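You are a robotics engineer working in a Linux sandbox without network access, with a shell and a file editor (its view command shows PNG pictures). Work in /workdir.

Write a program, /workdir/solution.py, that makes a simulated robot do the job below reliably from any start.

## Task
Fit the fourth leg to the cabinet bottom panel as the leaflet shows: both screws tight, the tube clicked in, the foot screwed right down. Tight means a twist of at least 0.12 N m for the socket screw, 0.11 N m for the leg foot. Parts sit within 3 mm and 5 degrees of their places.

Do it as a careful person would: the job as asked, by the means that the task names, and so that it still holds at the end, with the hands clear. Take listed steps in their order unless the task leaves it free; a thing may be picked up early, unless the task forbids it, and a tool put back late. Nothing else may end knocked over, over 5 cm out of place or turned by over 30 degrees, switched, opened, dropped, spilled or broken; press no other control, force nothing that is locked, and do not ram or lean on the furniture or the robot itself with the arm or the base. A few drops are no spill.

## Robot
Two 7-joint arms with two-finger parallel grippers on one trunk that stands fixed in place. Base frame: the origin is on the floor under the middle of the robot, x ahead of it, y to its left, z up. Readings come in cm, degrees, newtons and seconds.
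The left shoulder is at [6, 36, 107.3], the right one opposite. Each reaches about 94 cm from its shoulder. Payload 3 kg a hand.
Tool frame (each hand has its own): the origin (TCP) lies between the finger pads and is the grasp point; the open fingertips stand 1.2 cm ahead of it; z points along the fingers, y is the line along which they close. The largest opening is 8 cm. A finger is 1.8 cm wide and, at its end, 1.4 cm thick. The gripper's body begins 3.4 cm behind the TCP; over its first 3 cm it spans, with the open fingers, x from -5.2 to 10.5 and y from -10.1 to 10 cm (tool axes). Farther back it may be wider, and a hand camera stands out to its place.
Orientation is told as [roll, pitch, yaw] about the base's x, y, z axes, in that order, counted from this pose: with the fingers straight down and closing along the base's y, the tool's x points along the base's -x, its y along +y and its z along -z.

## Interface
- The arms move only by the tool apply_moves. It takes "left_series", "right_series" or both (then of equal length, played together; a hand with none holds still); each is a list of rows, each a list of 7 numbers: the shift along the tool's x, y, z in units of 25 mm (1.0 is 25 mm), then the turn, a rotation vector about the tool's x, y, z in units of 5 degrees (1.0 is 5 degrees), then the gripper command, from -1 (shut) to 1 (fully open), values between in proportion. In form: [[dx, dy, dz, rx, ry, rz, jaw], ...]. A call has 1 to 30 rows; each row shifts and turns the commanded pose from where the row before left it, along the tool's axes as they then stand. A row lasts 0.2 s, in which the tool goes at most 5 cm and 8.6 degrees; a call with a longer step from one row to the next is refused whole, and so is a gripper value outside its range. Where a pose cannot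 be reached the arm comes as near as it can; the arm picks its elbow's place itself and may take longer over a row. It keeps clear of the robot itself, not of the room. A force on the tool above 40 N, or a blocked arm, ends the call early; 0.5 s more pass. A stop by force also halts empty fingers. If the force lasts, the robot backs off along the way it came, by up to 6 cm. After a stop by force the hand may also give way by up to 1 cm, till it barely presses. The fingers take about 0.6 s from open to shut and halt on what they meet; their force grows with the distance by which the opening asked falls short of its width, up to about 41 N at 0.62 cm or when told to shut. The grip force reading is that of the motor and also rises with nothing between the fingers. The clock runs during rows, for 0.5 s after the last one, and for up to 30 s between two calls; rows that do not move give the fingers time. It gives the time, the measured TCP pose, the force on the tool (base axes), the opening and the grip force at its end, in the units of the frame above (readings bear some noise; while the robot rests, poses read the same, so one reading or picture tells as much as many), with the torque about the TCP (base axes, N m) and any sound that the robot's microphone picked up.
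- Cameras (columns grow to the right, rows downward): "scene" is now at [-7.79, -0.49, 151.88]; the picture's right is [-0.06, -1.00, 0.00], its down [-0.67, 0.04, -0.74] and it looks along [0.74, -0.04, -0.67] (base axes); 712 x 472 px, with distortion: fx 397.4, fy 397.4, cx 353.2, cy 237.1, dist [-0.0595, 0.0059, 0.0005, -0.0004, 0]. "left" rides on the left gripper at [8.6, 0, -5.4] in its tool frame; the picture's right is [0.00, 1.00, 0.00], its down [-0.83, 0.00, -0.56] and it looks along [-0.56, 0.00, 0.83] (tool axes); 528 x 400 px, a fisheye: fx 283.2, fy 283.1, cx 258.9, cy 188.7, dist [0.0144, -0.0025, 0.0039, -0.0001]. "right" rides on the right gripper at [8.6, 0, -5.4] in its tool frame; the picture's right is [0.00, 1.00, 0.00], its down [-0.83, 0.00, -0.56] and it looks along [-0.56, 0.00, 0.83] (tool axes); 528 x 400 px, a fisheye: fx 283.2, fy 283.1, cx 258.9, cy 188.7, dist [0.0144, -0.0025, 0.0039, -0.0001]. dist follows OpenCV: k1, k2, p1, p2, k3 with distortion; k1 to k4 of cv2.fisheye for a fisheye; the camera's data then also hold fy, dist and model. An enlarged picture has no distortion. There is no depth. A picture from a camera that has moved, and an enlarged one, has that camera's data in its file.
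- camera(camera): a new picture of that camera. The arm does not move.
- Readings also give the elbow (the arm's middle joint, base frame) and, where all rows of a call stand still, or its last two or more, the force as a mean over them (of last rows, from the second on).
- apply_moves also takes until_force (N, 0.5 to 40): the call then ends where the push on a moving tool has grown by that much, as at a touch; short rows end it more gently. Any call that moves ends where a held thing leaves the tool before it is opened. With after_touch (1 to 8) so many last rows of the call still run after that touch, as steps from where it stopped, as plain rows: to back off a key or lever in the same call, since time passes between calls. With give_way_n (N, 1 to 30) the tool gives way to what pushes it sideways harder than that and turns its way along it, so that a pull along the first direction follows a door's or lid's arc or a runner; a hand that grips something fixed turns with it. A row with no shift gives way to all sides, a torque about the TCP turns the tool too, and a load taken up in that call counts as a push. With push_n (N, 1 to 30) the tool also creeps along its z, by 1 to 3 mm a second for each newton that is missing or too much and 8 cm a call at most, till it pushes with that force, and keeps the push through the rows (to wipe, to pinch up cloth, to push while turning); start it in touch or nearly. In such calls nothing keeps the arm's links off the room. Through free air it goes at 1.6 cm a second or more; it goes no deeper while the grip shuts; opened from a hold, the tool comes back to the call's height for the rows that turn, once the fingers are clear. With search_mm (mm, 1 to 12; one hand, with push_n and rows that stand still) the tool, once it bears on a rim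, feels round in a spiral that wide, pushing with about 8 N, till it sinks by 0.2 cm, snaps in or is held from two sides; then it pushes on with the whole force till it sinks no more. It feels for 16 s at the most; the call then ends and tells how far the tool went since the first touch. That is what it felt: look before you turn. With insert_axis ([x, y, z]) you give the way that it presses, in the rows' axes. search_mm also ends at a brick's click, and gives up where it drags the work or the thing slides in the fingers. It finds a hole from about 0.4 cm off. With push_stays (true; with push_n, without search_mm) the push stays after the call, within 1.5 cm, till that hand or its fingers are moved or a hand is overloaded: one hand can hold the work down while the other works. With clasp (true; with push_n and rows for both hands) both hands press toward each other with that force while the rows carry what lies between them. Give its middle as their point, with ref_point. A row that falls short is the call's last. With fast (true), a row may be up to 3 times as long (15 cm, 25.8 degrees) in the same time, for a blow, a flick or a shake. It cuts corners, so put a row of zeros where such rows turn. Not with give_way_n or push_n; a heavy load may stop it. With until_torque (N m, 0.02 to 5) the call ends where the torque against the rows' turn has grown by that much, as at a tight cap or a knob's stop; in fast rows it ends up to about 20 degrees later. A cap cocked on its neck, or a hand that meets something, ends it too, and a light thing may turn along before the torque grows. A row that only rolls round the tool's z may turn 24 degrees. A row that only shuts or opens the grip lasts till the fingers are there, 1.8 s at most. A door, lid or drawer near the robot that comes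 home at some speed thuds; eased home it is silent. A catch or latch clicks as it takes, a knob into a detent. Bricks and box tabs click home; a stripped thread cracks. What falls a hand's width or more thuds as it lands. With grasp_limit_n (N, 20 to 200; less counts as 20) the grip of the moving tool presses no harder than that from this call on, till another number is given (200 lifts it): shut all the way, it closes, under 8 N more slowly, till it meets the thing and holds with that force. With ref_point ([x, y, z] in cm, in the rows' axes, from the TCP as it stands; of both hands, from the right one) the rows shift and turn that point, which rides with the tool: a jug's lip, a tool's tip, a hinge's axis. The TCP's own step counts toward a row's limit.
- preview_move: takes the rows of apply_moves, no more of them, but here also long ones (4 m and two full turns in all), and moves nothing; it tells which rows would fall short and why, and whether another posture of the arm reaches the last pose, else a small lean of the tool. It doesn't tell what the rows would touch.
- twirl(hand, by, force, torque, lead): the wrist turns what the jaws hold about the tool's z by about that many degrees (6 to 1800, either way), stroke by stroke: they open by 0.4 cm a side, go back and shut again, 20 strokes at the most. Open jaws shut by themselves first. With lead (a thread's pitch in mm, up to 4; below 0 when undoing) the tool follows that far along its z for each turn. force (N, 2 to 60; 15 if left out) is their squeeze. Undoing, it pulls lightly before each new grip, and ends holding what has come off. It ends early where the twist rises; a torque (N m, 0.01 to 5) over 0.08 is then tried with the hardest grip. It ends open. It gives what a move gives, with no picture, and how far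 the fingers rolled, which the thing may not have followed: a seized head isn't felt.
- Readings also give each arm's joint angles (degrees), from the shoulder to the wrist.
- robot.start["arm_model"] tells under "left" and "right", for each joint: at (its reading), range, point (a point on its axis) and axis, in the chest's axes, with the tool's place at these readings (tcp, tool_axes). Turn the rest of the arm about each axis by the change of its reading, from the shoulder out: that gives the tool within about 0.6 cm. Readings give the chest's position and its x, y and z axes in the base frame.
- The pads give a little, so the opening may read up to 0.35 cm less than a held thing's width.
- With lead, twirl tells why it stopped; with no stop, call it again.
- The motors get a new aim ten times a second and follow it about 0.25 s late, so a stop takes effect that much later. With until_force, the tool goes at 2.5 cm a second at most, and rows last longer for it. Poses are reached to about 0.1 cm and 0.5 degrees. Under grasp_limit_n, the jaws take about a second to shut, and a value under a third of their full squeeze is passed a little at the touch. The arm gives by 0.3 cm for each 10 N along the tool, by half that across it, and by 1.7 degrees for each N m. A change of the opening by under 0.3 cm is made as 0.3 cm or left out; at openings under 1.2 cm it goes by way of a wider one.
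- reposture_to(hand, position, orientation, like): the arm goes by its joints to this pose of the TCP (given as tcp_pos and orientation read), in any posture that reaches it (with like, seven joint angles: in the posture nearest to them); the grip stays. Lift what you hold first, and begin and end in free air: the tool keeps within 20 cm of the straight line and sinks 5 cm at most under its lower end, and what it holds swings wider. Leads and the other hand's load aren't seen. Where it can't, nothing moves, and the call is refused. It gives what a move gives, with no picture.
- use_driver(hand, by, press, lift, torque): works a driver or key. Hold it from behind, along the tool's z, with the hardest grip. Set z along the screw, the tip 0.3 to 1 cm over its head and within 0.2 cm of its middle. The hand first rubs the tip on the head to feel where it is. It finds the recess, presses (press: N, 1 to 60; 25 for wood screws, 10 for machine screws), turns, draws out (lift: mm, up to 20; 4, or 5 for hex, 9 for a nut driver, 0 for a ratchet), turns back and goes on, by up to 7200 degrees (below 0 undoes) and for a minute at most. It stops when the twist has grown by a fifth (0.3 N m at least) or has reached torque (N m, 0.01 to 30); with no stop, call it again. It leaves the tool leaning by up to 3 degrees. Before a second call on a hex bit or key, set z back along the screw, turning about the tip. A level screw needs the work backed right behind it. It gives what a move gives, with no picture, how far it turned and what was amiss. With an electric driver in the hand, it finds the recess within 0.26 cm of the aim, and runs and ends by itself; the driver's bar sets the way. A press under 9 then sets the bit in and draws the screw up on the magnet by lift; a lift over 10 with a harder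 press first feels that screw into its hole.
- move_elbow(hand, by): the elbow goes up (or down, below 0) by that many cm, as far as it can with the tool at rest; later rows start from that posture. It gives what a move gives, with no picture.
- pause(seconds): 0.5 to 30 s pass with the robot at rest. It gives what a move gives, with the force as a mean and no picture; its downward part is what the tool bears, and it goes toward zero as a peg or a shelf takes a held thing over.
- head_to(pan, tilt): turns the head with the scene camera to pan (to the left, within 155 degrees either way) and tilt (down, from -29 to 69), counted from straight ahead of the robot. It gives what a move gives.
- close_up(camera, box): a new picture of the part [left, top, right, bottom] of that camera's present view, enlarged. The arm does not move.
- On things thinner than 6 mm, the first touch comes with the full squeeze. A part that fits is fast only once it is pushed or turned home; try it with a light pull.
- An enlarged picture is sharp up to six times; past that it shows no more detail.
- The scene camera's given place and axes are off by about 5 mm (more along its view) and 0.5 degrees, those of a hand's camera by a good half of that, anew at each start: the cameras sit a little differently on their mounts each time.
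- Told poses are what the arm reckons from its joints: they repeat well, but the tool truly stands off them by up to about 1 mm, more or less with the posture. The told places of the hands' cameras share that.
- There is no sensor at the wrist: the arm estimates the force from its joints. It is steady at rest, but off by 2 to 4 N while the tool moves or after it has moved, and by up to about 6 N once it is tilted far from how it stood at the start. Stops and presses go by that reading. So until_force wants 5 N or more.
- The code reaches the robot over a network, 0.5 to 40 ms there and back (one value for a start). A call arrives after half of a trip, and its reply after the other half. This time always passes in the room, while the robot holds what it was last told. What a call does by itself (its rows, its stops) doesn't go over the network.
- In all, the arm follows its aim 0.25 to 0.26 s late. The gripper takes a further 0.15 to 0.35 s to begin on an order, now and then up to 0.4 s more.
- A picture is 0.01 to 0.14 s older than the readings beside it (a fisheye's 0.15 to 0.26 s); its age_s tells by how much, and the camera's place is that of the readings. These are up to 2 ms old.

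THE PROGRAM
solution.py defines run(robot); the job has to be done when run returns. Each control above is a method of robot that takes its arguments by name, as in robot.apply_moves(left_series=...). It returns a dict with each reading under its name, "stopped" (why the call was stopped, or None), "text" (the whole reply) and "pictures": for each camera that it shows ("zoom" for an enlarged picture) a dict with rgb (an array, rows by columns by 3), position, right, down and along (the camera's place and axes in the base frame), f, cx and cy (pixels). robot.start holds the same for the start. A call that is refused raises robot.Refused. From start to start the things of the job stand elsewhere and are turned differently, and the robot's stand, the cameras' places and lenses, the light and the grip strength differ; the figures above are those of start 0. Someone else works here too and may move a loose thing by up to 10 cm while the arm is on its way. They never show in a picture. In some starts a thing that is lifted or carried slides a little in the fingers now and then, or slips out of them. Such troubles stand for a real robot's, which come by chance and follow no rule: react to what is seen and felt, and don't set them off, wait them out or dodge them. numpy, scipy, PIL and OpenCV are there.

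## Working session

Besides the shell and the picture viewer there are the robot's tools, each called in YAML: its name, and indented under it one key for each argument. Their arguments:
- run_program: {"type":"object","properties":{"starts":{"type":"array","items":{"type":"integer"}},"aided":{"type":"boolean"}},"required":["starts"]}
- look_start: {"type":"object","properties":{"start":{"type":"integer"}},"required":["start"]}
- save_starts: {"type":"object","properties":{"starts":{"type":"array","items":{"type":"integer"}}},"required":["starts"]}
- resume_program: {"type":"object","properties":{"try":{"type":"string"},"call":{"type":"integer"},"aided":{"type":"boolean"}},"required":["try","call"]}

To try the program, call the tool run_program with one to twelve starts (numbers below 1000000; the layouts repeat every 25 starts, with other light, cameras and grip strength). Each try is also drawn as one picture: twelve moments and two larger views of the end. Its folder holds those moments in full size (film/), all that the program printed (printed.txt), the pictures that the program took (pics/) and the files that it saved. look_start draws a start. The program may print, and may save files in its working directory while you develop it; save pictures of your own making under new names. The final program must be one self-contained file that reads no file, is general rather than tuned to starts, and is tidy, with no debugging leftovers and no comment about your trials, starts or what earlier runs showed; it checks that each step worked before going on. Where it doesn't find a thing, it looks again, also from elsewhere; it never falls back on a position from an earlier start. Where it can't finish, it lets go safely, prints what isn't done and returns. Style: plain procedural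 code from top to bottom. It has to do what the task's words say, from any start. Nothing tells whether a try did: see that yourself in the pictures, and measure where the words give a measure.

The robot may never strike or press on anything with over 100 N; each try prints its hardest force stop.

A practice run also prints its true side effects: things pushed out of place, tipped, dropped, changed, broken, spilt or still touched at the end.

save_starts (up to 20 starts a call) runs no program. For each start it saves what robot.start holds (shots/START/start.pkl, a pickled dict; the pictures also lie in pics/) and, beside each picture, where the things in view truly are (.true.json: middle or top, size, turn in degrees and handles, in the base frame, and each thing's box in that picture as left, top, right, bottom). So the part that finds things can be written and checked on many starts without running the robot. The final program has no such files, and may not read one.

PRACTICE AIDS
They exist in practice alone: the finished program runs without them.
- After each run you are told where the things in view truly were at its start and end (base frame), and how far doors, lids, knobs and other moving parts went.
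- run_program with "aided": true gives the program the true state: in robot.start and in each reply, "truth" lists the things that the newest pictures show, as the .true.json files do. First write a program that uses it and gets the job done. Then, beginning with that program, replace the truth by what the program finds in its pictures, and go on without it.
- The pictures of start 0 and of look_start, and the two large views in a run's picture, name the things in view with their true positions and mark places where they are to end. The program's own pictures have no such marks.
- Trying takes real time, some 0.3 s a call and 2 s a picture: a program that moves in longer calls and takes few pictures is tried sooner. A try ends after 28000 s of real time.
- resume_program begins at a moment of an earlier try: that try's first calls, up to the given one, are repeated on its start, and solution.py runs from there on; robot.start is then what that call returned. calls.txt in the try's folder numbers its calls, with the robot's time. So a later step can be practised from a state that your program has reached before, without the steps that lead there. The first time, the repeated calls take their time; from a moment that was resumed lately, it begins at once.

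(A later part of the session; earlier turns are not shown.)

```bash
cd /workdir; wc -l src/*.py; cat src/a_shapes.py src/b_vision.py | head -c 29000
```

```text
   204 src/a_shapes.py
   453 src/b_vision.py
   289 src/c_motion.py
   381 src/d_looking.py
   427 src/e_handling.py
   480 src/f_job.py
  2234 total
"""Fit the fourth levelling leg to the cabinet bottom panel.

The left hand assembles: socket, two screws, tube, foot. The right hand fetches what the
left one cannot reach. Things are found by fitting their shapes to the pictures.
Lengths are in cm and angles in degrees; a pose is a 4 x 4 matrix in the base frame.
"""
import contextlib
import functools
import heapq
import itertools

import cv2
import numpy as np
from scipy.optimize import least_squares, minimize
from scipy.spatial.transform import Rotation

# ---------------------------------------------------------------- poses

X, Y, Z = np.eye(3)
inv = np.linalg.inv
norm = np.linalg.norm


def unit(vector):
    return np.asarray(vector, float) / max(norm(vector), 1e-9)


def shift(x=0.0, y=0.0, z=0.0):
    pose = np.eye(4)
    pose[:3, 3] = x, y, z
    return pose


def turn(axis, angle=1.0):
    """Turn about the axis by the angle times the axis' length."""
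    pose = np.eye(4)
    pose[:3, :3] = cv2.Rodrigues(np.radians(angle) * np.asarray(axis, float))[0]
    return pose


def turn_vector(pose):
    return np.degrees(Rotation.from_matrix(pose[:3, :3]).as_rotvec())


def swing(source, target):
    """The smallest turn that takes one direction to another."""
    return turn(unit(np.cross(source, target)), angle_between(source, target))


def angle_between(a, b):
    return np.degrees(np.arctan2(norm(np.cross(a, b)), np.dot(a, b)))


def apply(pose, points):
    return np.asarray(points) @ pose[:3, :3].T + pose[:3, 3]


def about(point, motion):
    """The motion, taken about the given point instead of the origin."""
    return shift(*point) @ motion @ shift(*-np.asarray(point))


def heading(vector):
    return np.degrees(np.arctan2(vector[1], vector[0]))


def wrap(angle, period=360):
    return (angle + period / 2) % period - period / 2


def distance(a, b):
    return norm(a[:3, 3] - b[:3, 3])


def turn_between(a, b):
    return norm(turn_vector(inv(a) @ b))


def grid(x_range, y_range, step):
    return np.mgrid[x_range[0]:x_range[1]:step, y_range[0]:y_range[1]:step].reshape(2, -1).T


# ---------------------------------------------------------------- shapes

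TABLE = 74.0
PANEL_TOP = 1.9
SEAT = shift(12.2, -8.75, PANEL_TOP)          # the free socket's place on the panel
FITTED = [(-12.2, -8.75), (-12.2, 8.75), (12.2, 8.75)]
PEG_HOLES = [(0, -1.2, 0), (0, 1.2, 0)]
SCREW_HOLES = [(-3.3, 0, 0), (3.3, 0, 0)]
SCREW_STANDS = [(-2.5, 0, 2.2), (2.5, 0, 2.2)]  # where the screws' tips are in their block
PEG, PLATE, BOSS = 0.9, 0.5, 2.6              # heights of the socket, from the underside of its plate
TUBE_LENGTH, FOOT_HEIGHT, SCREW_LENGTH, DRIVER_LENGTH = 7.5, 4.1, 2.1, 22.0
THREAD_LENGTH = 1.8
TUBE_TOP = PLATE + TUBE_LENGTH                # heights of a fitted leg over the panel
LEG_HEIGHT = TUBE_TOP + FOOT_HEIGHT - THREAD_LENGTH


def slab(colour, length, width, bottom, top, corner=0.0, x=0.0, y=0.0):
    """A box with rounded upright edges, with points on its edges and points inside it."""
    middle = np.array([x, y, (bottom + top) / 2])
    half = np.array([length, width, top - bottom]) / 2
    rim = []
    for quarter, signs in enumerate(((1, 1), (-1, 1), (-1, -1), (1, -1))):
        for angle in np.linspace(0, np.pi / 2, 7 if corner else 1) + quarter * np.pi / 2:
            rim.append((half[:2] - corner) * signs + corner * np.array([np.cos(angle), np.sin(angle)]))
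    edges = np.array([(*point, z) for point in rim for z in (-half[2], half[2])])
    steps = [np.linspace(-1, 1, int(min(2 + size / 1.5, 7))) * max(size - 0.25 - 0.3 * corner, 0) for size in half]
    inner = np.unique(list(itertools.product(*steps)), axis=0)
    return dict(colour=colour, middle=middle, half=half, corner=corner, outline=edges + middle, inner=inner + middle)


def rod(colour, diameter, bottom, top, x=0.0, y=0.0):
    return slab(colour, diameter, diameter, bottom, top, diameter / 2, x, y)


def board(side, face, length, width, height):
    return [slab(side, length, width, 0, height), slab(face, length, width, height - 0.01, height)]


def leg(x=0.0, y=0.0, z=0.0):
    """Plate, boss, tube and foot of a fitted leg."""
    return [slab('black', 8.8, 4.8, z, z + PLATE, 0.8, x, y), rod('black', 4.1, z + PLATE, z + BOSS, x, y),
            rod('any', 3.4, z + BOSS, z + TUBE_TOP, x, y), rod('black', 5.1, z + LEG_HEIGHT - 1.2, z + LEG_HEIGHT, x, y)]


# Each thing is a list of parts, stacked along its z. The socket's origin is under its
# plate, the driver's and the screw's at the tip, the foot's at the end of its stud. The tube's
# origin is its middle, and its z points to the countersunk end, which takes the foot.
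SHAPES = {
    'panel': board('any', 'white', 37, 28, PANEL_TOP) + [part for x, y in FITTED for part in leg(x, y, PANEL_TOP)],
    'driver': [rod('any', 0.6, 0, 8), rod('any', 2.0, 8, 9), rod('black', 3.0, 9, 11),
               slab('red', 4.1, 4.1, 11.1, DRIVER_LENGTH - 0.2, 0.7)],
    'tool block': board('wood', 'lit wood', 10.5, 7, 7),
    'parts block': board('wood', 'lit wood', 22, 6, 3),
    'screw block': board('wood', 'lit wood', 10, 5, 3),
    'screwdriver': [rod('any', 0.6, -15.7, -4.7), rod('orange', 2.5, -5.3, -3.3),
                    rod('orange', 2.9, 3.1, 4.7), rod('black', 3.1, -3.3, 3.1)],
    'socket': leg()[:2],
    'foot': [rod('black', 2.1, 0, THREAD_LENGTH), rod('black', 2.9, THREAD_LENGTH, 2.9),
             rod('black', 5.1, 2.9, FOOT_HEIGHT)],
    'tube': [rod('grey', 3.4, -TUBE_LENGTH / 2, TUBE_LENGTH / 2)],
    'screw': [rod('steel', 0.38, 0, 0.15), rod('steel', 0.57, 0.15, 1.6),
              rod('steel', 1.05, 1.6, 1.95), rod('steel', 0.87, 1.95, SCREW_LENGTH)],
}

# The end of the driver, with its point.
BIT = [rod('any', 0.55, 0.8, 2.5), rod('any', 0.65, 2.5, 4.0)]
BIT[0]['outline'] = np.vstack([BIT[0]['outline'], (0, 0, 0)])

# The edges, as radius and depth, that show on the tube's two ends.
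COUNTERSUNK_END = [(1.7, 0), (1.28, 0), (1.175, 0.12)]
CHAMFERED_END = [(1.6, 0), (1.175, 0)]

# The ways in which each thing rests on a level top, before it is turned about the upright and shifted.
LEVEL = np.eye(4)
STANCES = {
    'panel': [LEVEL],
    'driver': [shift(z=0.6), shift(x=-14, z=2.05) @ turn(Y, 90)],
    'tool block': [LEVEL],
    'parts block': [LEVEL],
    'screw block': [LEVEL],
    'screwdriver': [shift(z=1.5) @ turn(Y, 90)],
    'socket': [shift(z=0.95) @ turn(Y, 12.5), shift(z=PEG)],
    'foot': [LEVEL, shift(x=-2, z=0.85) @ turn(Y, 60), shift(x=-2, z=2.5) @ turn(Y, 90),
             shift(z=FOOT_HEIGHT) @ turn(Y, 180)],
    'tube': [shift(z=1.7) @ turn(Y, 90), shift(z=TUBE_LENGTH / 2)],
    'screw': [shift(x=-1.17, z=0.24) @ turn(Y, 80)],
}


def outline(parts, pose=LEVEL):
    return apply(pose, np.vstack([part['outline'] for part in parts]))


def middle(parts, pose=LEVEL):
    points = outline(parts)
    return apply(pose, (points.min(0) + points.max(0)) / 2)


def skin(parts, step=1.7):
    """Points spread over the parts' surfaces."""
    points = []
    for part in parts:
        half, corner = part['half'], part['corner']
        box = np.array(list(itertools.product(*[np.linspace(-size, size, int(2 * size / step) + 2) for size in half])))
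        box = box[np.isclose(np.abs(box), half).any(1)]
        core = np.clip(box[:, :2], corner - half[:2], half[:2] - corner)
        beyond = box[:, :2] - core
        box[:, :2] = core + beyond * corner / np.maximum(norm(beyond, axis=1, keepdims=True), corner + 1e-9)
        points.append(box + part['middle'])
    return np.vstack(points)


def gaps(points, parts, pose):
    """Each point's distance from the parts; below zero inside them."""
    local = apply(inv(pose), points)[:, None]
    corners = np.array([part['corner'] for part in parts])
    out = np.abs(local - [part['middle'] for part in parts]) - [part['half'] for part in parts]
    x, y, z = out[..., 0] + corners, out[..., 1] + corners, out[..., 2]
    side = np.hypot(np.maximum(x, 0), np.maximum(y, 0)) + np.minimum(np.maximum(x, y), 0) - corners
    return (np.hypot(np.maximum(side, 0), np.maximum(z, 0)) + np.minimum(np.maximum(side, z), 0)).min(1)


# ---------------------------------------------------------------- pictures

def camera_pose(picture):
    pose = shift(*picture['position'])
    pose[:3, :3] = Rotation.from_matrix(np.transpose([picture[key] for key in ('right', 'down', 'along')])).as_matrix()
    return pose


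def project(view, points):
    local = (np.asarray(points) - view['pose'][:3, 3]) @ view['pose'][:3, :3]
    return local[..., :2] / np.maximum(local[..., 2:], 0.5) * view['f'] + view['centre']


def back_project(view, pixels, height):
    """The points at that height which show at the pixels."""
    flat = (np.atleast_2d(pixels) - view['centre']) / view['f']
    rays = np.c_[flat, np.ones(len(flat))] @ view['pose'][:3, :3].T
    eye = view['pose'][:3, 3]
    return eye + rays * ((height - eye[2]) / np.minimum(rays[:, 2:], -1e-3))


def in_picture(view, points, border=0):
    pixels = project(view, points)
    return np.all((pixels >= border) & (pixels < np.array(view['light'].shape[::-1]) - 1 - border), axis=-1)


def make_view(picture):
    """An enlarged picture with its camera: grey values, and logarithms of brightness and of two colour ratios."""
    rgb = cv2.GaussianBlur(picture['rgb'].astype(np.float32), (0, 0), 1.0)
    colour = np.log(rgb + 4)
    return dict(pose=camera_pose(picture), f=picture['f'], centre=np.array([picture['cx'], picture['cy']]),
                grey=rgb.mean(2), hidden=np.zeros(rgb.shape[:2], bool),
                light=colour.mean(2), warm=colour[..., 0] - colour[..., 2], red=colour[..., 0] - colour[..., 1])


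def sample(image, pixels):
    pixels = np.asarray(pixels, np.float32)
    flat = pixels.reshape(-1, pixels.shape[-2], 2)
    values = cv2.remap(np.asarray(image, np.float32), flat, None, cv2.INTER_LINEAR, borderMode=cv2.BORDER_REPLICATE)
    return values.reshape(pixels.shape[:-1])


def pixels_per_cm(view, point):
    return view['f'] / ((point - view['pose'][:3, 3]) @ view['pose'][:3, 2])


def above(values, level, softness):
    return np.clip((values - level) / softness, -1, 1)


def colour_evidence(view, panel):
    """For each colour, how much each pixel speaks for it (1) or against it (-1).

    Colours are judged against the blue table top, which takes out the light's strength and cast.
    Where the white panel, whose mask is given, fills much of the picture, the table's colour is inferred from it.
    """
    if panel.mean() > 0.4:
        ground, offsets = panel, (0.85, 0.32, 0.155)
    else:
        smooth = cv2.blur(view['warm'], (7, 7))
        lit = (view['light'] > np.median(view['light'][~panel]) - 0.7) & ~view['hidden']
        ground, offsets = lit & (smooth < np.percentile(smooth[lit], 4) + 0.08), (0, 0, 0)
    light, warm, red = (view[key] - np.median(view[key][ground]) + offset for key, offset in zip(('light', 'warm', 'red'), offsets))
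    table = np.minimum(-above(cv2.blur(warm, (3, 3)), 0.115, 0.05), above(light, -1.3, 0.2))
    plain = np.minimum(-table, np.maximum(-above(warm, 0.52, 0.1), -above(light, -1.3, 0.2)))
    tinted = above(warm, 0.58, 0.1)
    wood = np.minimum(tinted, -above(red, 0.56, 0.06))
    evidence = {
        'white': np.minimum(plain, above(light, 0.42, 0.1)),
        'grey': np.minimum.reduce([plain, -above(light, 0.5, 0.1), np.maximum(above(light, -0.45, 0.15), 0.6)]),
        'black': np.minimum(plain, -above(light, -0.15, 0.15)),
        'wood': np.minimum(wood, 0.7 - 0.3 * above(light, 0.1, 0.15)),
        'lit wood': np.minimum(wood, 0.5 + 0.5 * above(light, 0.1, 0.15)),
        'orange': np.minimum.reduce([tinted, above(red, 0.5, 0.05), -above(red, 1.0, 0.1)]),
        'red': above(red, 1.0, 0.15),
        'steel': np.minimum(-tinted, above(light, -0.3, 0.2)),
    }
    # Another thing may stand in front, so only bare table speaks fully against a colour.
    evidence = {key: np.maximum(value, -0.65 - 0.35 * table) for key, value in evidence.items()}
    evidence.update(any=-0.3 * table, table=table)
    return {key: value * ~view['hidden'] for key, value in evidence.items()}


def paint(view, parts, pose):
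    """The picture region that the parts cover, and for each of its pixels the number of the part."""
    outlines = [project(view, apply(pose, part['outline'])) for part in parts]
    size = view['light'].shape[::-1]
    low = np.clip(np.min([points.min(0) for points in outlines], 0), 0, np.subtract(size, 1)).astype(int)
    high = np.clip(np.max([points.max(0) for points in outlines], 0) + 2, low + 1, size).astype(int)
    labels = np.zeros((high - low)[::-1], np.uint8)
    eye = (view['pose'][:3, 3] - pose[:3, 3]) @ pose[:3, 2]
    for index in np.argsort([-abs(part['middle'][2] - eye) for part in parts]):
        hull = cv2.convexHull(np.round(np.clip(outlines[index] - low, -3e4, 3e4) * 16).astype(np.int32))
        cv2.fillConvexPoly(labels, hull, int(index) + 1, shift=4)
    return (slice(low[1], high[1]), slice(low[0], high[0])), labels


def agreement(view, evidence, parts, pose):
    """The evidence summed over the shape's picture, and the area that this picture has."""
    region, labels = paint(view, parts, pose)
    total = area = 0.0
    for number, part in enumerate(parts, 1):
        mask = (labels == number).view(np.uint8)
        count = cv2.countNonZero(mask)
        total += count * cv2.mean(evidence[part['colour']][region], mask)[0]
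        area += count * (part['colour'] != 'any')
    return total, max(area, 1.0)


def silhouette(view, parts, pose, margin=0):
    region, labels = paint(view, parts, pose)
    mask = np.zeros(view['light'].shape, np.uint8)
    mask[region] = labels > 0
    return cv2.dilate(mask, np.ones((2 * margin + 1,) * 2, np.uint8)) > 0


def refine(view, evidence, parts, posed, steps, tolerance=0.02, stiffness=0.0):
    """Fit the shape, whose pose is posed(values). Gives the pose and the share of it that agrees."""
    steps = np.array(steps, float)
    area = agreement(view, evidence, parts, posed(0 * steps))[1]

    def misfit(values):
        return stiffness * values @ values - agreement(view, evidence, parts, posed(values * steps))[0] / area

    values = 0 * steps
    for size in (1.0, 0.3):
        simplex = values + size * np.vstack([0 * steps, np.eye(len(steps))])
        values = minimize(misfit, values, method='Nelder-Mead', options=dict(
            initial_simplex=simplex, xatol=tolerance, fatol=1.0, maxfev=60 * len(steps))).x
    total, area = agreement(view, evidence, parts, posed(values * steps))
    return posed(values * steps), total / area


def slid(pose):
    """The poses that a thing takes when it is shifted and turned on a level top."""
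    return lambda values: shift(*values[:2]) @ about(pose[:3, 3], turn(Z, values[2])) @ pose


def refine_standing(view, evidence, name, pose):
    extent = np.ptp(outline(SHAPES[name], pose), axis=0)[:2].max()
    step = min(0.8, extent / 8)
    return refine(view, evidence, SHAPES[name], slid(pose), (step, step, 125 * step / extent), tolerance=0.05)


def search(view, evidence, name, rests):
    """Try the thing in all headings, for each stance at its spots, and refine the best tries."""
    parts = [part for part in SHAPES[name] if part['colour'] != 'any']
    main = max(parts, key=lambda part: len(part['inner']))
    limit = np.array(view['light'].shape[::-1]) - 1

    def votes(part, pose, spots):
        pixels = project(view, spots[:, None] + apply(pose, part['inner']))
        inside = np.all((pixels >= 0) & (pixels <= limit), axis=-1)
        pixels = np.clip(pixels, 0, limit).astype(int)
        return evidence[part['colour']][pixels[..., 1], pixels[..., 0]] * inside

    fits = []
    for stance, spots in rests:
        spots = spots[np.mean(votes(main, stance, spots) > 0, axis=1) > 0.15]
        tries = []
        for yaw in range(0, 360, 12) if len(spots) else ():
            pose = turn(Z, yaw) @ stance
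            scores = np.hstack([votes(part, pose, spots) for part in parts]).mean(1)
            tries += [shift(*spot) @ pose for spot in spots[np.argsort(-scores)[:4]]]
        chosen = []
        for pose in sorted(tries, key=lambda pose: -agreement(view, evidence, SHAPES[name], pose)[0]):
            if len(chosen) < 4 and all(distance(pose, other) > 3 or turn_between(pose, other) > 40 for other in chosen):
                chosen.append(pose)
        fits += [refine_standing(view, evidence, name, pose) for pose in chosen]
    return max(fits, default=(None, -1.0), key=lambda fit: agreement(view, evidence, SHAPES[name], fit[0])[0])


def explain(view, evidence, name, pose):
    """Take the pixels that a thing accounts for out of the evidence for other things."""
    parts = SHAPES[name][2:] if name == 'panel' else SHAPES[name]
    for colour in {part['colour'] for part in parts}:
        mask = silhouette(view, [part for part in parts if part['colour'] == colour], pose, 2)
        for key in ('wood', 'lit wood') if 'wood' in colour else ('grey', 'black', 'orange'):
            evidence[key][mask] = np.minimum(evidence[key][mask], -0.2)


def rim_points(view, parts, pose):
    """Points on the shape's visible outline, in its own frame, and the outward way at each in the picture."""
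    points, normals = [], []
    for part in parts:
        pixels = project(view, apply(pose, part['outline']))
        ring = cv2.convexHull(pixels.astype(np.float32), returnPoints=False).ravel()
        for start, end in zip(ring, np.roll(ring, -1)):
            edge = pixels[end] - pixels[start]
            count = int(norm(edge) / 6 + 0.7)
            for share in (np.arange(count) + 0.5) / max(count, 1):
                points.append(part['outline'][start] * (1 - share) + part['outline'][end] * share)
                normals.append(unit([edge[1], -edge[0]]))
    points, normals = np.array(points), np.array(normals)
    covered = silhouette(view, parts, pose) | view['hidden']
    beside = project(view, apply(pose, points)) + 3 * normals
    visible = in_picture(view, apply(pose, points), 8) & (sample(covered, beside) < 0.5)
    return points[visible], normals[visible]


def fit_outline(view, parts, posed, spreads, reaches):
    """Fit a shape's outline to the edges of something dark on a light ground.

    The pose is posed(values), and the values are expected within their spreads. One more value is the
    width by which all edges seem to lie too far out. Gives the pose and the share of the outline that is on an edge.
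    """
    spreads = np.r_[spreads, 0.03]
    values = np.zeros(len(spreads))
    scale = pixels_per_cm(view, middle(parts, posed(values)))
    for reach in reaches:
        points, normals = rim_points(view, parts, posed(values))
        if len(points) < 12:
            return posed(values), 0.0
        pixels = project(view, apply(posed(values), points))
        offsets = np.arange(-int(reach * scale) - 2, int(reach * scale) + 3)
        slopes = np.gradient(sample(view['grey'], pixels[:, None] + offsets[:, None] * normals[:, None]), axis=1)
        peaks = np.maximum(slopes - 0.7 * slopes.max(1, keepdims=True), 0)
        peaks *= np.abs(offsets - offsets[slopes.argmax(1), None]) < 5
        edges = pixels + normals * (peaks @ offsets / (peaks.sum(1) + 1e-6))[:, None]
        strong = slopes.max(1) > max(0.25 * np.percentile(slopes.max(1), 80), 1.0)

        def misses(values):
            return np.sum((project(view, apply(posed(values), points)) - edges) * normals, axis=1)[strong] / scale + values[-1]

        def residuals(values):
            bounded = np.arctan(misses(values) / (0.15 * reach)) * 0.15 * reach
            return np.r_[bounded / (0.004 * np.sqrt(len(points))), values / spreads]

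        values = least_squares(residuals, values, x_scale=spreads).x
    return posed(values), np.sum(np.abs(misses(values)) < 0.04) / len(points)


def find_tip(view, pose):
    """Lay the outline of the driver's bit on its faint edges. Gives the tip's place and the mean contrast."""
    points, normals = rim_points(view, BIT, pose)
    shifts = grid((-1.6, 1.6), (-1.6, 1.6), 0.02) * pixels_per_cm(view, pose[:3, 3])
    spots = project(view, apply(pose, points)) + shifts[:, None]
    contrast = sample(view['light'], spots + 3 * normals) - sample(view['light'], spots - 3 * normals)
    contrast = np.clip(contrast, -0.1, 0.1).mean(1)
    return back_project(view, project(view, pose[:3, 3]) + shifts[contrast.argmax()], pose[2, 3])[0], contrast.max()


def fit_tube_end(view, end, rings):
    """Lay the tube's flanks and the rings (radius, depth) of one end on the picture's edges. Gives their mean contrast."""
    eye = apply(inv(end), view['pose'][:3, 3])
    facing = np.arctan2(eye[1], eye[0])
    points, ways = [], []
    for (radius, depth), angle in itertools.product(rings, np.radians(np.arange(0, 360, 6))):
        if not depth or np.cos(angle) < -0.3:
            points.append([radius * np.cos(facing + angle), radius * np.sin(facing + angle), -depth])
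            ways.append([-np.sin(facing + angle), np.cos(facing + angle), 0])
    for side, depth in itertools.product((-1, 1), np.arange(0.3, 2.3, 0.07)):
        angle = facing + side * np.arccos(min(1.7 / norm(eye[:2]), 1))
        points.append([1.7 * np.cos(angle), 1.7 * np.sin(angle), -depth])
        ways.append(Z)
    along = project(view, apply(end, np.add(points, 0.01 * np.array(ways)))) - project(view, apply(end, points))
    normals = along[:, ::-1] * [1, -1] / norm(along, axis=1, keepdims=True)
    scale = pixels_per_cm(view, end[:3, 3])

    def contrast(images, pixels, reach):
        light, warm = (sample(image, pixels + reach * normals) - sample(image, pixels - reach * normals) for image in images)
        return np.tanh(np.hypot(light, 2 * warm) / 0.15).mean(-1)

    def pixels(values):
        return project(view, apply(shift(*view['pose'][:3, :3] @ values[:3]) @ end @ turn([*values[3:], 0], 10), points))

    values, best = np.zeros(5), 0.0
    for reach in (0.06, 0.035, 0.02):
        images = [cv2.GaussianBlur(view[key], (0, 0), 0.6 * reach * scale) for key in ('light', 'warm')]
        if not best:
            shifts = grid((-1.3, 1.3), (-1.3, 1.3), 0.04)
            values[:2] = shifts[contrast(images, pixels(values) + scale * shifts[:, None], reach * scale).argmax()]
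        simplex = values + reach * np.vstack([np.zeros(5), np.diag([1, 1, 6, 3, 3])])
        fit = minimize(lambda values: -contrast(images, pixels(values), reach * scale), values,
                       method='Nelder-Mead', options=dict(initial_simplex=simplex, xatol=0.003, fatol=1.0))
        values, best = fit.x, -fit.fun
    return best


def round_spots(view, point):
    """The middles and diameters of the round dark spots on the light, level top that the point lies on."""
    size = int(1.8 * pixels_per_cm(view, point)) | 1
    white = cv2.morphologyEx(view['grey'], cv2.MORPH_CLOSE, np.ones((size, size), np.uint8))
    dark = (view['grey'] < 0.65 * white) & (white > 0.4 * white.max()) & ~view['hidden']
    spots = []
    for contour in cv2.findContours(dark.astype(np.uint8), cv2.RETR_LIST, cv2.CHAIN_APPROX_NONE)[0]:
        rim = back_project(view, contour[:, 0], point[2])
        moments = cv2.moments(rim[:, :2].astype(np.float32))
        diameter = 2 * np.sqrt(moments['m00'] / np.pi)
        if 0.35 < diameter < 1.35:
            centre = np.array([moments['m10'] / moments['m00'], moments['m01'] / moments['m00'], point[2]])
            if norm(rim - centre, axis=1).max() < 0.65 * diameter:
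                spots.append((centre, diameter))
    return spots


def find_holes(view, expected):
    """The seat's pose and the pixels of its four holes, or None. The pose is headed like the expected one."""
    spots = round_spots(view, expected[:3, 3])
    pegs, pilots = ([centre for centre, diameter in spots if (diameter > 0.8) == wide] for wide in (True, False))
    for pair, ends in itertools.product(itertools.permutations(pegs, 2), itertools.permutations(pilots, 2)):
        holes = np.array(pair + ends)
        seat = shift(*holes.mean(0)) @ turn(Z, heading(ends[1] - ends[0]))
        if turn_between(seat, expected) < 90 and np.abs(apply(seat, PEG_HOLES + SCREW_HOLES) - holes).max() < 0.25:
            return seat, project(view, holes)
    return None


# ---------------------------------------------------------------- what is where

PLACES = {}                                   # pose of each loose thing that no hand holds
HELD = {}                                     # hand: name of the thing and its pose in the tool frame
LET_GO = {name: [] for name in SHAPES}        # for each thing, the points where it has left a hand
HOMES = {}                                    # where the things belong that have to go back
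DONE = []                                     # the finished parts of the job
TROUBLES = []                                 # what has gone wrong in the present step
EDGES = {}                                    # the table top's near, right and left edge
BACK_EDGE = 101.0                             # the leaflet stands behind this
SEARCH_ORDER = [['panel'], ['driver'], ['tool block'], ['parts block'], ['screw block'],
                ['socket'], ['screwdriver'], ['foot', 'tube']]
THINGS = sum(SEARCH_ORDER, [])


def seat():
    return PLACES['panel'] @ SEAT


def upright(name):
    return PLACES[name][2, 2] > 0.7


def on_table(points, margin):
    x, y = np.asarray(points)[..., 0], np.asarray(points)[..., 1]
    return ((x > EDGES['near'] + margin) & (x < BACK_EDGE)
            & (y > EDGES['right'] + margin) & (y < EDGES['left'] - margin))


def table_evidence(view):
    """Colour evidence without the floor, the walls and the leaflet."""
    panel = np.zeros_like(view['hidden'])
    if 'panel' in PLACES:
        panel = silhouette(view, SHAPES['panel'][1:2], PLACES['panel']) & ~silhouette(view, SHAPES['panel'][2:], PLACES['panel'])
    evidence = colour_evidence(view, panel & ~view['hidden'])
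    rows, columns = np.indices(view['light'].shape)
    ground = back_project(view, np.c_[columns.ravel(), rows.ravel()], TABLE)
    if not EDGES:
        bare = cv2.erode(evidence['table'], np.ones((5, 5))).ravel() > 0.5
        (near, right, _), (_, left, _) = np.percentile(ground[bare], (0.1, 99.9), axis=0)
        EDGES.update(near=near, right=right, left=left)
    outside = ~on_table(ground, -1.0).reshape(rows.shape)
    for key in ('white', 'grey', 'black', 'wood', 'lit wood', 'orange'):
        evidence[key][outside] = np.minimum(evidence[key][outside], -0.2)
    return evidence


def ground_heights(points, name):
    """For each point, the height over the table of the top that the thing would lie on there."""
    heights = np.zeros(len(points))
    for support, height in (('panel', PANEL_TOP), ('parts block', 3 * bool(LET_GO[name]))):
        if support in PLACES and support != name:
            heights[gaps(points * [1, 1, 0] + TABLE * Z, SHAPES[support][:1], PLACES[support]) <= 0.01] = height
    return heights


def possible_rests(name, near, radius):
    """The stances in which the thing could be, each with the spots where it could be so."""
    spots = grid((EDGES['near'], BACK_EDGE), (EDGES['right'], EDGES['left']), 1.4)
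    spots = np.c_[spots, np.full(len(spots), TABLE)]
    if name == 'tool block' and 'driver' in PLACES and upright('driver'):
        near, radius = PLACES['driver'][:3, 3], 3.5
    if near is not None:
        spots = spots[norm(spots[:, :2] - near[:2], axis=1) < radius]
    grounds = spots + np.outer(ground_heights(spots, name), Z) if name in ('foot', 'tube') or LET_GO[name] else spots
    rests = [(stance, grounds) for stance in STANCES[name]]
    if name == 'driver':
        in_block = norm(spots - HOMES[name][:3, 3], axis=1) < 3 if LET_GO[name] else slice(None)
        return [(STANCES[name][0], spots[in_block])] + rests[1:] * bool(LET_GO[name])
    if name == 'socket' and 'parts block' in PLACES:
        off_block = gaps(spots, SHAPES['parts block'], PLACES['parts block'])
        in_holes = [(LEVEL, spots[off_block < 1] + 3 * Z)]
        if not LET_GO[name]:
            return in_holes + [(STANCES[name][0], spots[off_block > 4])]
        if 'panel' in PLACES:
            in_holes.append((LEVEL, grounds[norm(grounds - seat()[:3, 3], axis=1) < 1.5]))
        return in_holes + rests
    return rests


def seek(view, evidence, names, near=None, radius=np.inf):
    """Search for things that may be taken for each other. Gives the poses that explain the picture best."""
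    results = []
    for order in itertools.permutations(names):
        rest = {key: value.copy() for key, value in evidence.items()}
        found, total = {}, 0.0
        for name in order:
            pose, share = search(view, rest, name, possible_rests(name, near, radius))
            if share > 0.25:
                found[name] = pose
                total += agreement(view, rest, SHAPES[name], pose)[0]
                explain(view, rest, name, pose)
        results.
```

```bash
cd /workdir; cat src/c_motion.py
```

```text
# ---------------------------------------------------------------- moving

class Trouble(Exception):
    """A step did not go as it should."""


class BlockEmpty(Trouble):
    """No screw stands in the screw block."""


DOWN = turn(Y, 180)                           # the tool with its fingers straight down
SIDE = {'left': 1, 'right': -1}
OTHER = {'left': 'right', 'right': 'left'}
SHOULDER = {hand: np.array([6, 36 * side, 107.3]) for hand, side in SIDE.items()}
REACH = 71.0                                  # from the shoulder to the wrist, with the elbow still bent
HAND_BODY = [slab('any', 4.2, 20.4, -7, -3.4), slab('any', 6.4, 20.4, -11, -7), rod('any', 8.8, -24, -11),
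             slab('any', 2.3, 3.6, -8, -4.5, x=-4.15), slab('any', 7.6, 3.2, -8.2, -4.9, x=7.4)]
READINGS = {}                                 # the robot and its latest readings
OPENING = {'left': 8.0, 'right': 8.0}         # the openings last asked for


def command(name, **arguments):
    robot = READINGS['robot']
    try:
        reply = getattr(robot, name)(**arguments)
    except robot.Refused as refusal:
        raise Trouble(f'{name} was refused: {refusal}')
    READINGS.update(reply)
    return reply


def tool(hand):
    pose = shift(*READINGS[f'{hand}_tcp_pos'])
    pose[:3, :3] = Rotation.from_euler('xyz', READINGS[f'{hand}_orientation'], degrees=True).as_matrix()
    return pose @ DOWN


def width(hand):
    return READINGS[f'{hand}_grip_width']


def pointing(position, yaw=0.0, lean=0.0, roll=0.0):
    """A tool pose. With a lean above zero the camera's side goes down; a roll lowers one finger."""
    return shift(*position) @ turn(Z, yaw) @ turn(X, roll) @ turn(Y, -lean) @ DOWN


def fingers(opening):
    return [slab('any', length, thick, bottom, top, y=side * (opening + thick) / 2) for side in (-1, 1)
            for length, thick, bottom, top in ((1.3, 1.45, 0.8, 1.25), (1.8, 1.45, -0.7, 0.8), (2.0, 2.0, -2, -0.7),
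                                               (2.2, 2.6, -3.4, -2))]


@functools.lru_cache(None)
def hand_skin(opening):
    return skin(fingers(opening) + HAND_BODY)


@functools.lru_cache(None)
def thing_skin(name):
    return skin(SHAPES[name], 1.2)


def room(points, ignore=()):
    """The least distance from the points to the things on the table."""
    least = min(3.0, BACK_EDGE - points[:, 0].max())
    for name, pose in PLACES.items():
        if name not in ignore:
            corners = outline(SHAPES[name], pose)
            near = np.all((points > corners.min(0) - least) & (points < corners.max(0) + least), axis=1)
            if near.any():
                least = min(least, gaps(points[near], SHAPES[name], pose).min())
    return least


def clearance(hand, pose, opening, load=None, ignore=()):
    """The room that a hand and its load have at the pose. The table counts as a little farther off."""
    points = hand_skin(round(opening, 1))
    if load:
        points = np.vstack([points, apply(load[1], thing_skin(load[0]))])
    points = apply(pose, points)
    height = points[:, 2].min() - TABLE
    return min(room(points, ignore), 8 * height)


def stretch(hand, pose):
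    """The distance from the shoulder to the wrist."""
    arm = pose[..., :3, 3] - 20.7 * pose[..., :3, 2] - SHOULDER[hand]
    along = np.sum(arm * pose[..., :3, 2], axis=-1)
    return np.hypot(along, np.sqrt(np.sum(arm * arm, axis=-1) - along ** 2) - 8.8)


def posture(hand, pose, wrist=-45.0):
    """The pose as position, twist and lean, and about the angle that the last joint has in it.

    Of the twists that give this pose, the one is taken that brings the last joint nearest to wrist.
    """
    tilt = swing(-Z, pose[:3, 2])
    twist = heading(-(inv(tilt) @ pose)[:3, 0])
    azimuth = heading(apply(pose, [0, 0, -20.7]) - SHOULDER[hand])
    sideways = turn_vector(tilt) @ turn(Z, azimuth)[:3, 0]
    joint = SIDE[hand] * (twist - azimuth + 0.9 * sideways)
    turns = round((wrist - joint) / 360)
    lean = apply(turn(Z, -twist), turn_vector(tilt))
    return np.r_[pose[:3, 3], twist + 360 * turns * SIDE[hand], lean[:2]], joint + 360 * turns


def present_posture(hand):
    return posture(hand, tool(hand), READINGS[f'{hand}_joint angles'][6])[0]


def posture_pose(values):
    return shift(*values[:3]) @ turn(Z, values[3]) @ turn([*values[4:], 0]) @ DOWN


def effort(hand, pose):
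    """A cost for poses near the arm's limits, infinite for those beyond them."""
    length = stretch(hand, pose)
    if length > REACH or angle_between(pose[:3, 2], -Z) > 63:
        return np.inf
    off = abs(posture(hand, pose)[1] + 45)
    return np.inf if off > 146 else max(off - 115, 0) / 15 + 0.5 * max(length - REACH + 2.5, 0) ** 2


def repeats():
    """How often the latest trouble has come in the present step."""
    return TROUBLES.count(TROUBLES[-1]) if TROUBLES else 0


def strain(hand, poses, opening, load=None, ignore=(), needed=0.25):
    """A cost for poses that are hard to reach or have little room, infinite for impossible ones."""
    cost = max(effort(hand, pose) for pose in poses)
    least = 3.0
    for pose in poses:
        if cost == np.inf or least < needed:
            break
        least = min(least, clearance(hand, pose, opening, load, ignore))
    return np.inf if least < needed else cost + 8 * max(1.6 - least, 0) ** 2


def best_first(options, penalty):
    """Go through (cost, option) pairs in the order of cost plus penalty, which is reckoned only as needed."""
    heap = [(cost, number, False, option) for number, (cost, option) in enumerate(options) if cost < np.inf]
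    heapq.heapify(heap)
    while heap:
        cost, number, rated, option = heapq.heappop(heap)
        if rated:
            yield cost, option
        elif (extra := penalty(option)) < np.inf:
            heapq.heappush(heap, (cost + extra, number, True, option))


def detour(hand, pose):
    """A small cost for the way from the hand's present pose."""
    if stretch(hand, pose) > REACH:
        return np.inf
    way = posture(hand, pose)[0] - present_posture(hand)
    return min(norm(way[:3]), 10) / 10 + norm(way[3:]) / 90


def rows_along(hand, poses):
    steps = [inv(start) @ end for start, end in zip([tool(hand)] + poses, poses)]
    return [[*map(float, step[:3, 3] / 2.5), *map(float, turn_vector(step) / 5), OPENING[hand] / 4 - 1]
            for step in steps]


def lose(hand):
    """Note that the load has left the hand. Gives its name."""
    name, in_hand = HELD.pop(hand)
    LET_GO[name].append(middle(SHAPES[name], tool(hand) @ in_hand))
    return name


def follow(hand, rows, **options):
    """Play the rows. Gives the last reply; a stop that was not asked for is trouble."""
    for first in range(0, len(rows), 30):
        reply = command('apply_moves', **{f'{hand}_series': rows[first:first + 30]}, **options)
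        stop = reply['stopped'] or ''
        if 'left the tool' in stop and hand in HELD:
            raise Trouble(f'the {lose(hand)} slipped out of the {hand} hand')
        if stop and not options:
            raise Trouble(stop)
        if stop:
            break
    return reply


def move(hand, goal, step=3.0, **options):
    """Go straight to the goal. Gives True if the move was ended by a touch."""
    start = tool(hand)
    way, rotation = goal[:3, 3] - start[:3, 3], turn_vector(goal @ inv(start))
    count = int(max(norm(way) / step, norm(rotation) / 8)) + 1
    poses = [shift(*way * share) @ about(start[:3, 3], turn(rotation, share)) @ start
             for share in np.linspace(0, 1, count + 1)[1:]]
    return bool(follow(hand, rows_along(hand, poses), **options)['stopped'])


def settle(hand, goal):
    """Go to the goal, and correct what the arm's readings show to be left."""
    for _ in range(3):
        move(hand, goal)
        if distance(tool(hand), goal) < 0.1 and turn_between(tool(hand), goal) < 0.6:
            return
    if distance(tool(hand), goal) > 0.3:
        raise Trouble(f'the {hand} hand does not reach its aim')


def set_opening(hand, opening, **options):
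    OPENING[hand] = opening
    return follow(hand, [[0, 0, 0, 0, 0, 0, opening / 4 - 1]], **options)


def route(hand, goal, lift):
    """Poses on a way to the goal that rises by lift over the higher end and stays within reach."""
    start, end = present_posture(hand), posture(hand, goal)[0]
    corners = [start, end]
    if lift is not None:
        top = max(start[2], end[2]) + lift
        corners[1:1] = [np.r_[corner[:2], top, corner[3:]] for corner in (start, end)]
    limit = max(REACH, stretch(hand, tool(hand)))
    poses = []
    for first, last in zip(corners, corners[1:]):
        way = last - first
        count = int(np.ceil(max(norm(way[:3]) / 4.2, norm(way[3:]) / 8)))
        for values in np.linspace(first, last, count + 1)[1:]:
            pose = posture_pose(values)
            inward = unit((SHOULDER[hand] - values[:3]) * [1, 1, 0])
            poses.append(shift(*inward * 1.1 * max(stretch(hand, pose) - limit, 0)) @ pose)
    return poses or [goal]


def within_reach(hand, poses):
    every = len(poses) // 28 + 1
    chosen = poses[every - 1:-2:every] + poses[-2:]
    reply = command('preview_move', **{f'{hand}_series': rows_along(hand, chosen)})
    return f'{hand} hand would fall short' not in reply


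def travel(hand, goal, then=()):
    """Go to the goal over or past everything, if the arm can go on from there to the further poses.

    Gives False, without having moved, if there is no such way.
    """
    opening, load = max(OPENING[hand], width(hand)), HELD.get(hand)
    other = OTHER[hand]
    blocking = [(fingers(width(other)) + HAND_BODY, tool(other))]
    if other in HELD:
        blocking.append((SHAPES[HELD[other][0]], tool(other) @ HELD[other][1]))

    def free(pose):
        points = apply(pose, hand_skin(round(opening, 1)))
        return min([clearance(hand, pose, opening, load)]
                   + [gaps(points, *thing).min() for thing in blocking if distance(pose, tool(other)) < 45])

    def clear(pose, margin):
        aside = [least - 0.3 + 0.15 * norm((pose - end)[:2, 3]) for end, least in ends]
        return free(pose) > min(margin, *aside)

    ends = [(pose, free(pose)) for pose in (tool(hand), goal)]
    previews = 0
    for margin, lift in itertools.product((2.0, 0.7), (None, 0, 3, 6, 10, 14, 19, 25)):
        poses = route(hand, goal, lift)
        if previews < 2 and all(clear(pose, margin) for pose in poses):
            previews += 1
            if within_reach(hand, poses + list(then)):
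                follow(hand, rows_along(hand, poses))
                if distance(tool(hand), goal) > 1 or turn_between(tool(hand), goal) > 3:
                    move(hand, goal)
                return True
    return False


def go(hand, goal):
    if not travel(hand, goal):
        raise Trouble(f'the {hand} hand finds no way')


def park(hand):
    """Take the hand to the side, with its elbow up, out of the other arm's way and out of the head camera's view."""
    spot = np.array([40, 55 * SIDE[hand], 104])
    if norm(tool(hand)[:3, 3] - spot) > 3:
        _, _, _, twist, *lean = present_posture(hand)
        twist = np.clip(twist * SIDE[hand], -110, 90) * SIDE[hand]
        go(hand, posture_pose([*spot, twist, *(lean if hand in HELD else (0, 0))]))
        joints = READINGS[f'{hand}_joint angles']
        if max(abs(joints[2]), abs(joints[4])) > 50 and hand not in HELD:
            command('reposture_to', hand=hand, position=READINGS[f'{hand}_tcp_pos'], orientation=READINGS[f'{hand}_orientation'],
                    like=[30 * SIDE[hand], -15, 0, 140, 0, 25, joints[6]])
```

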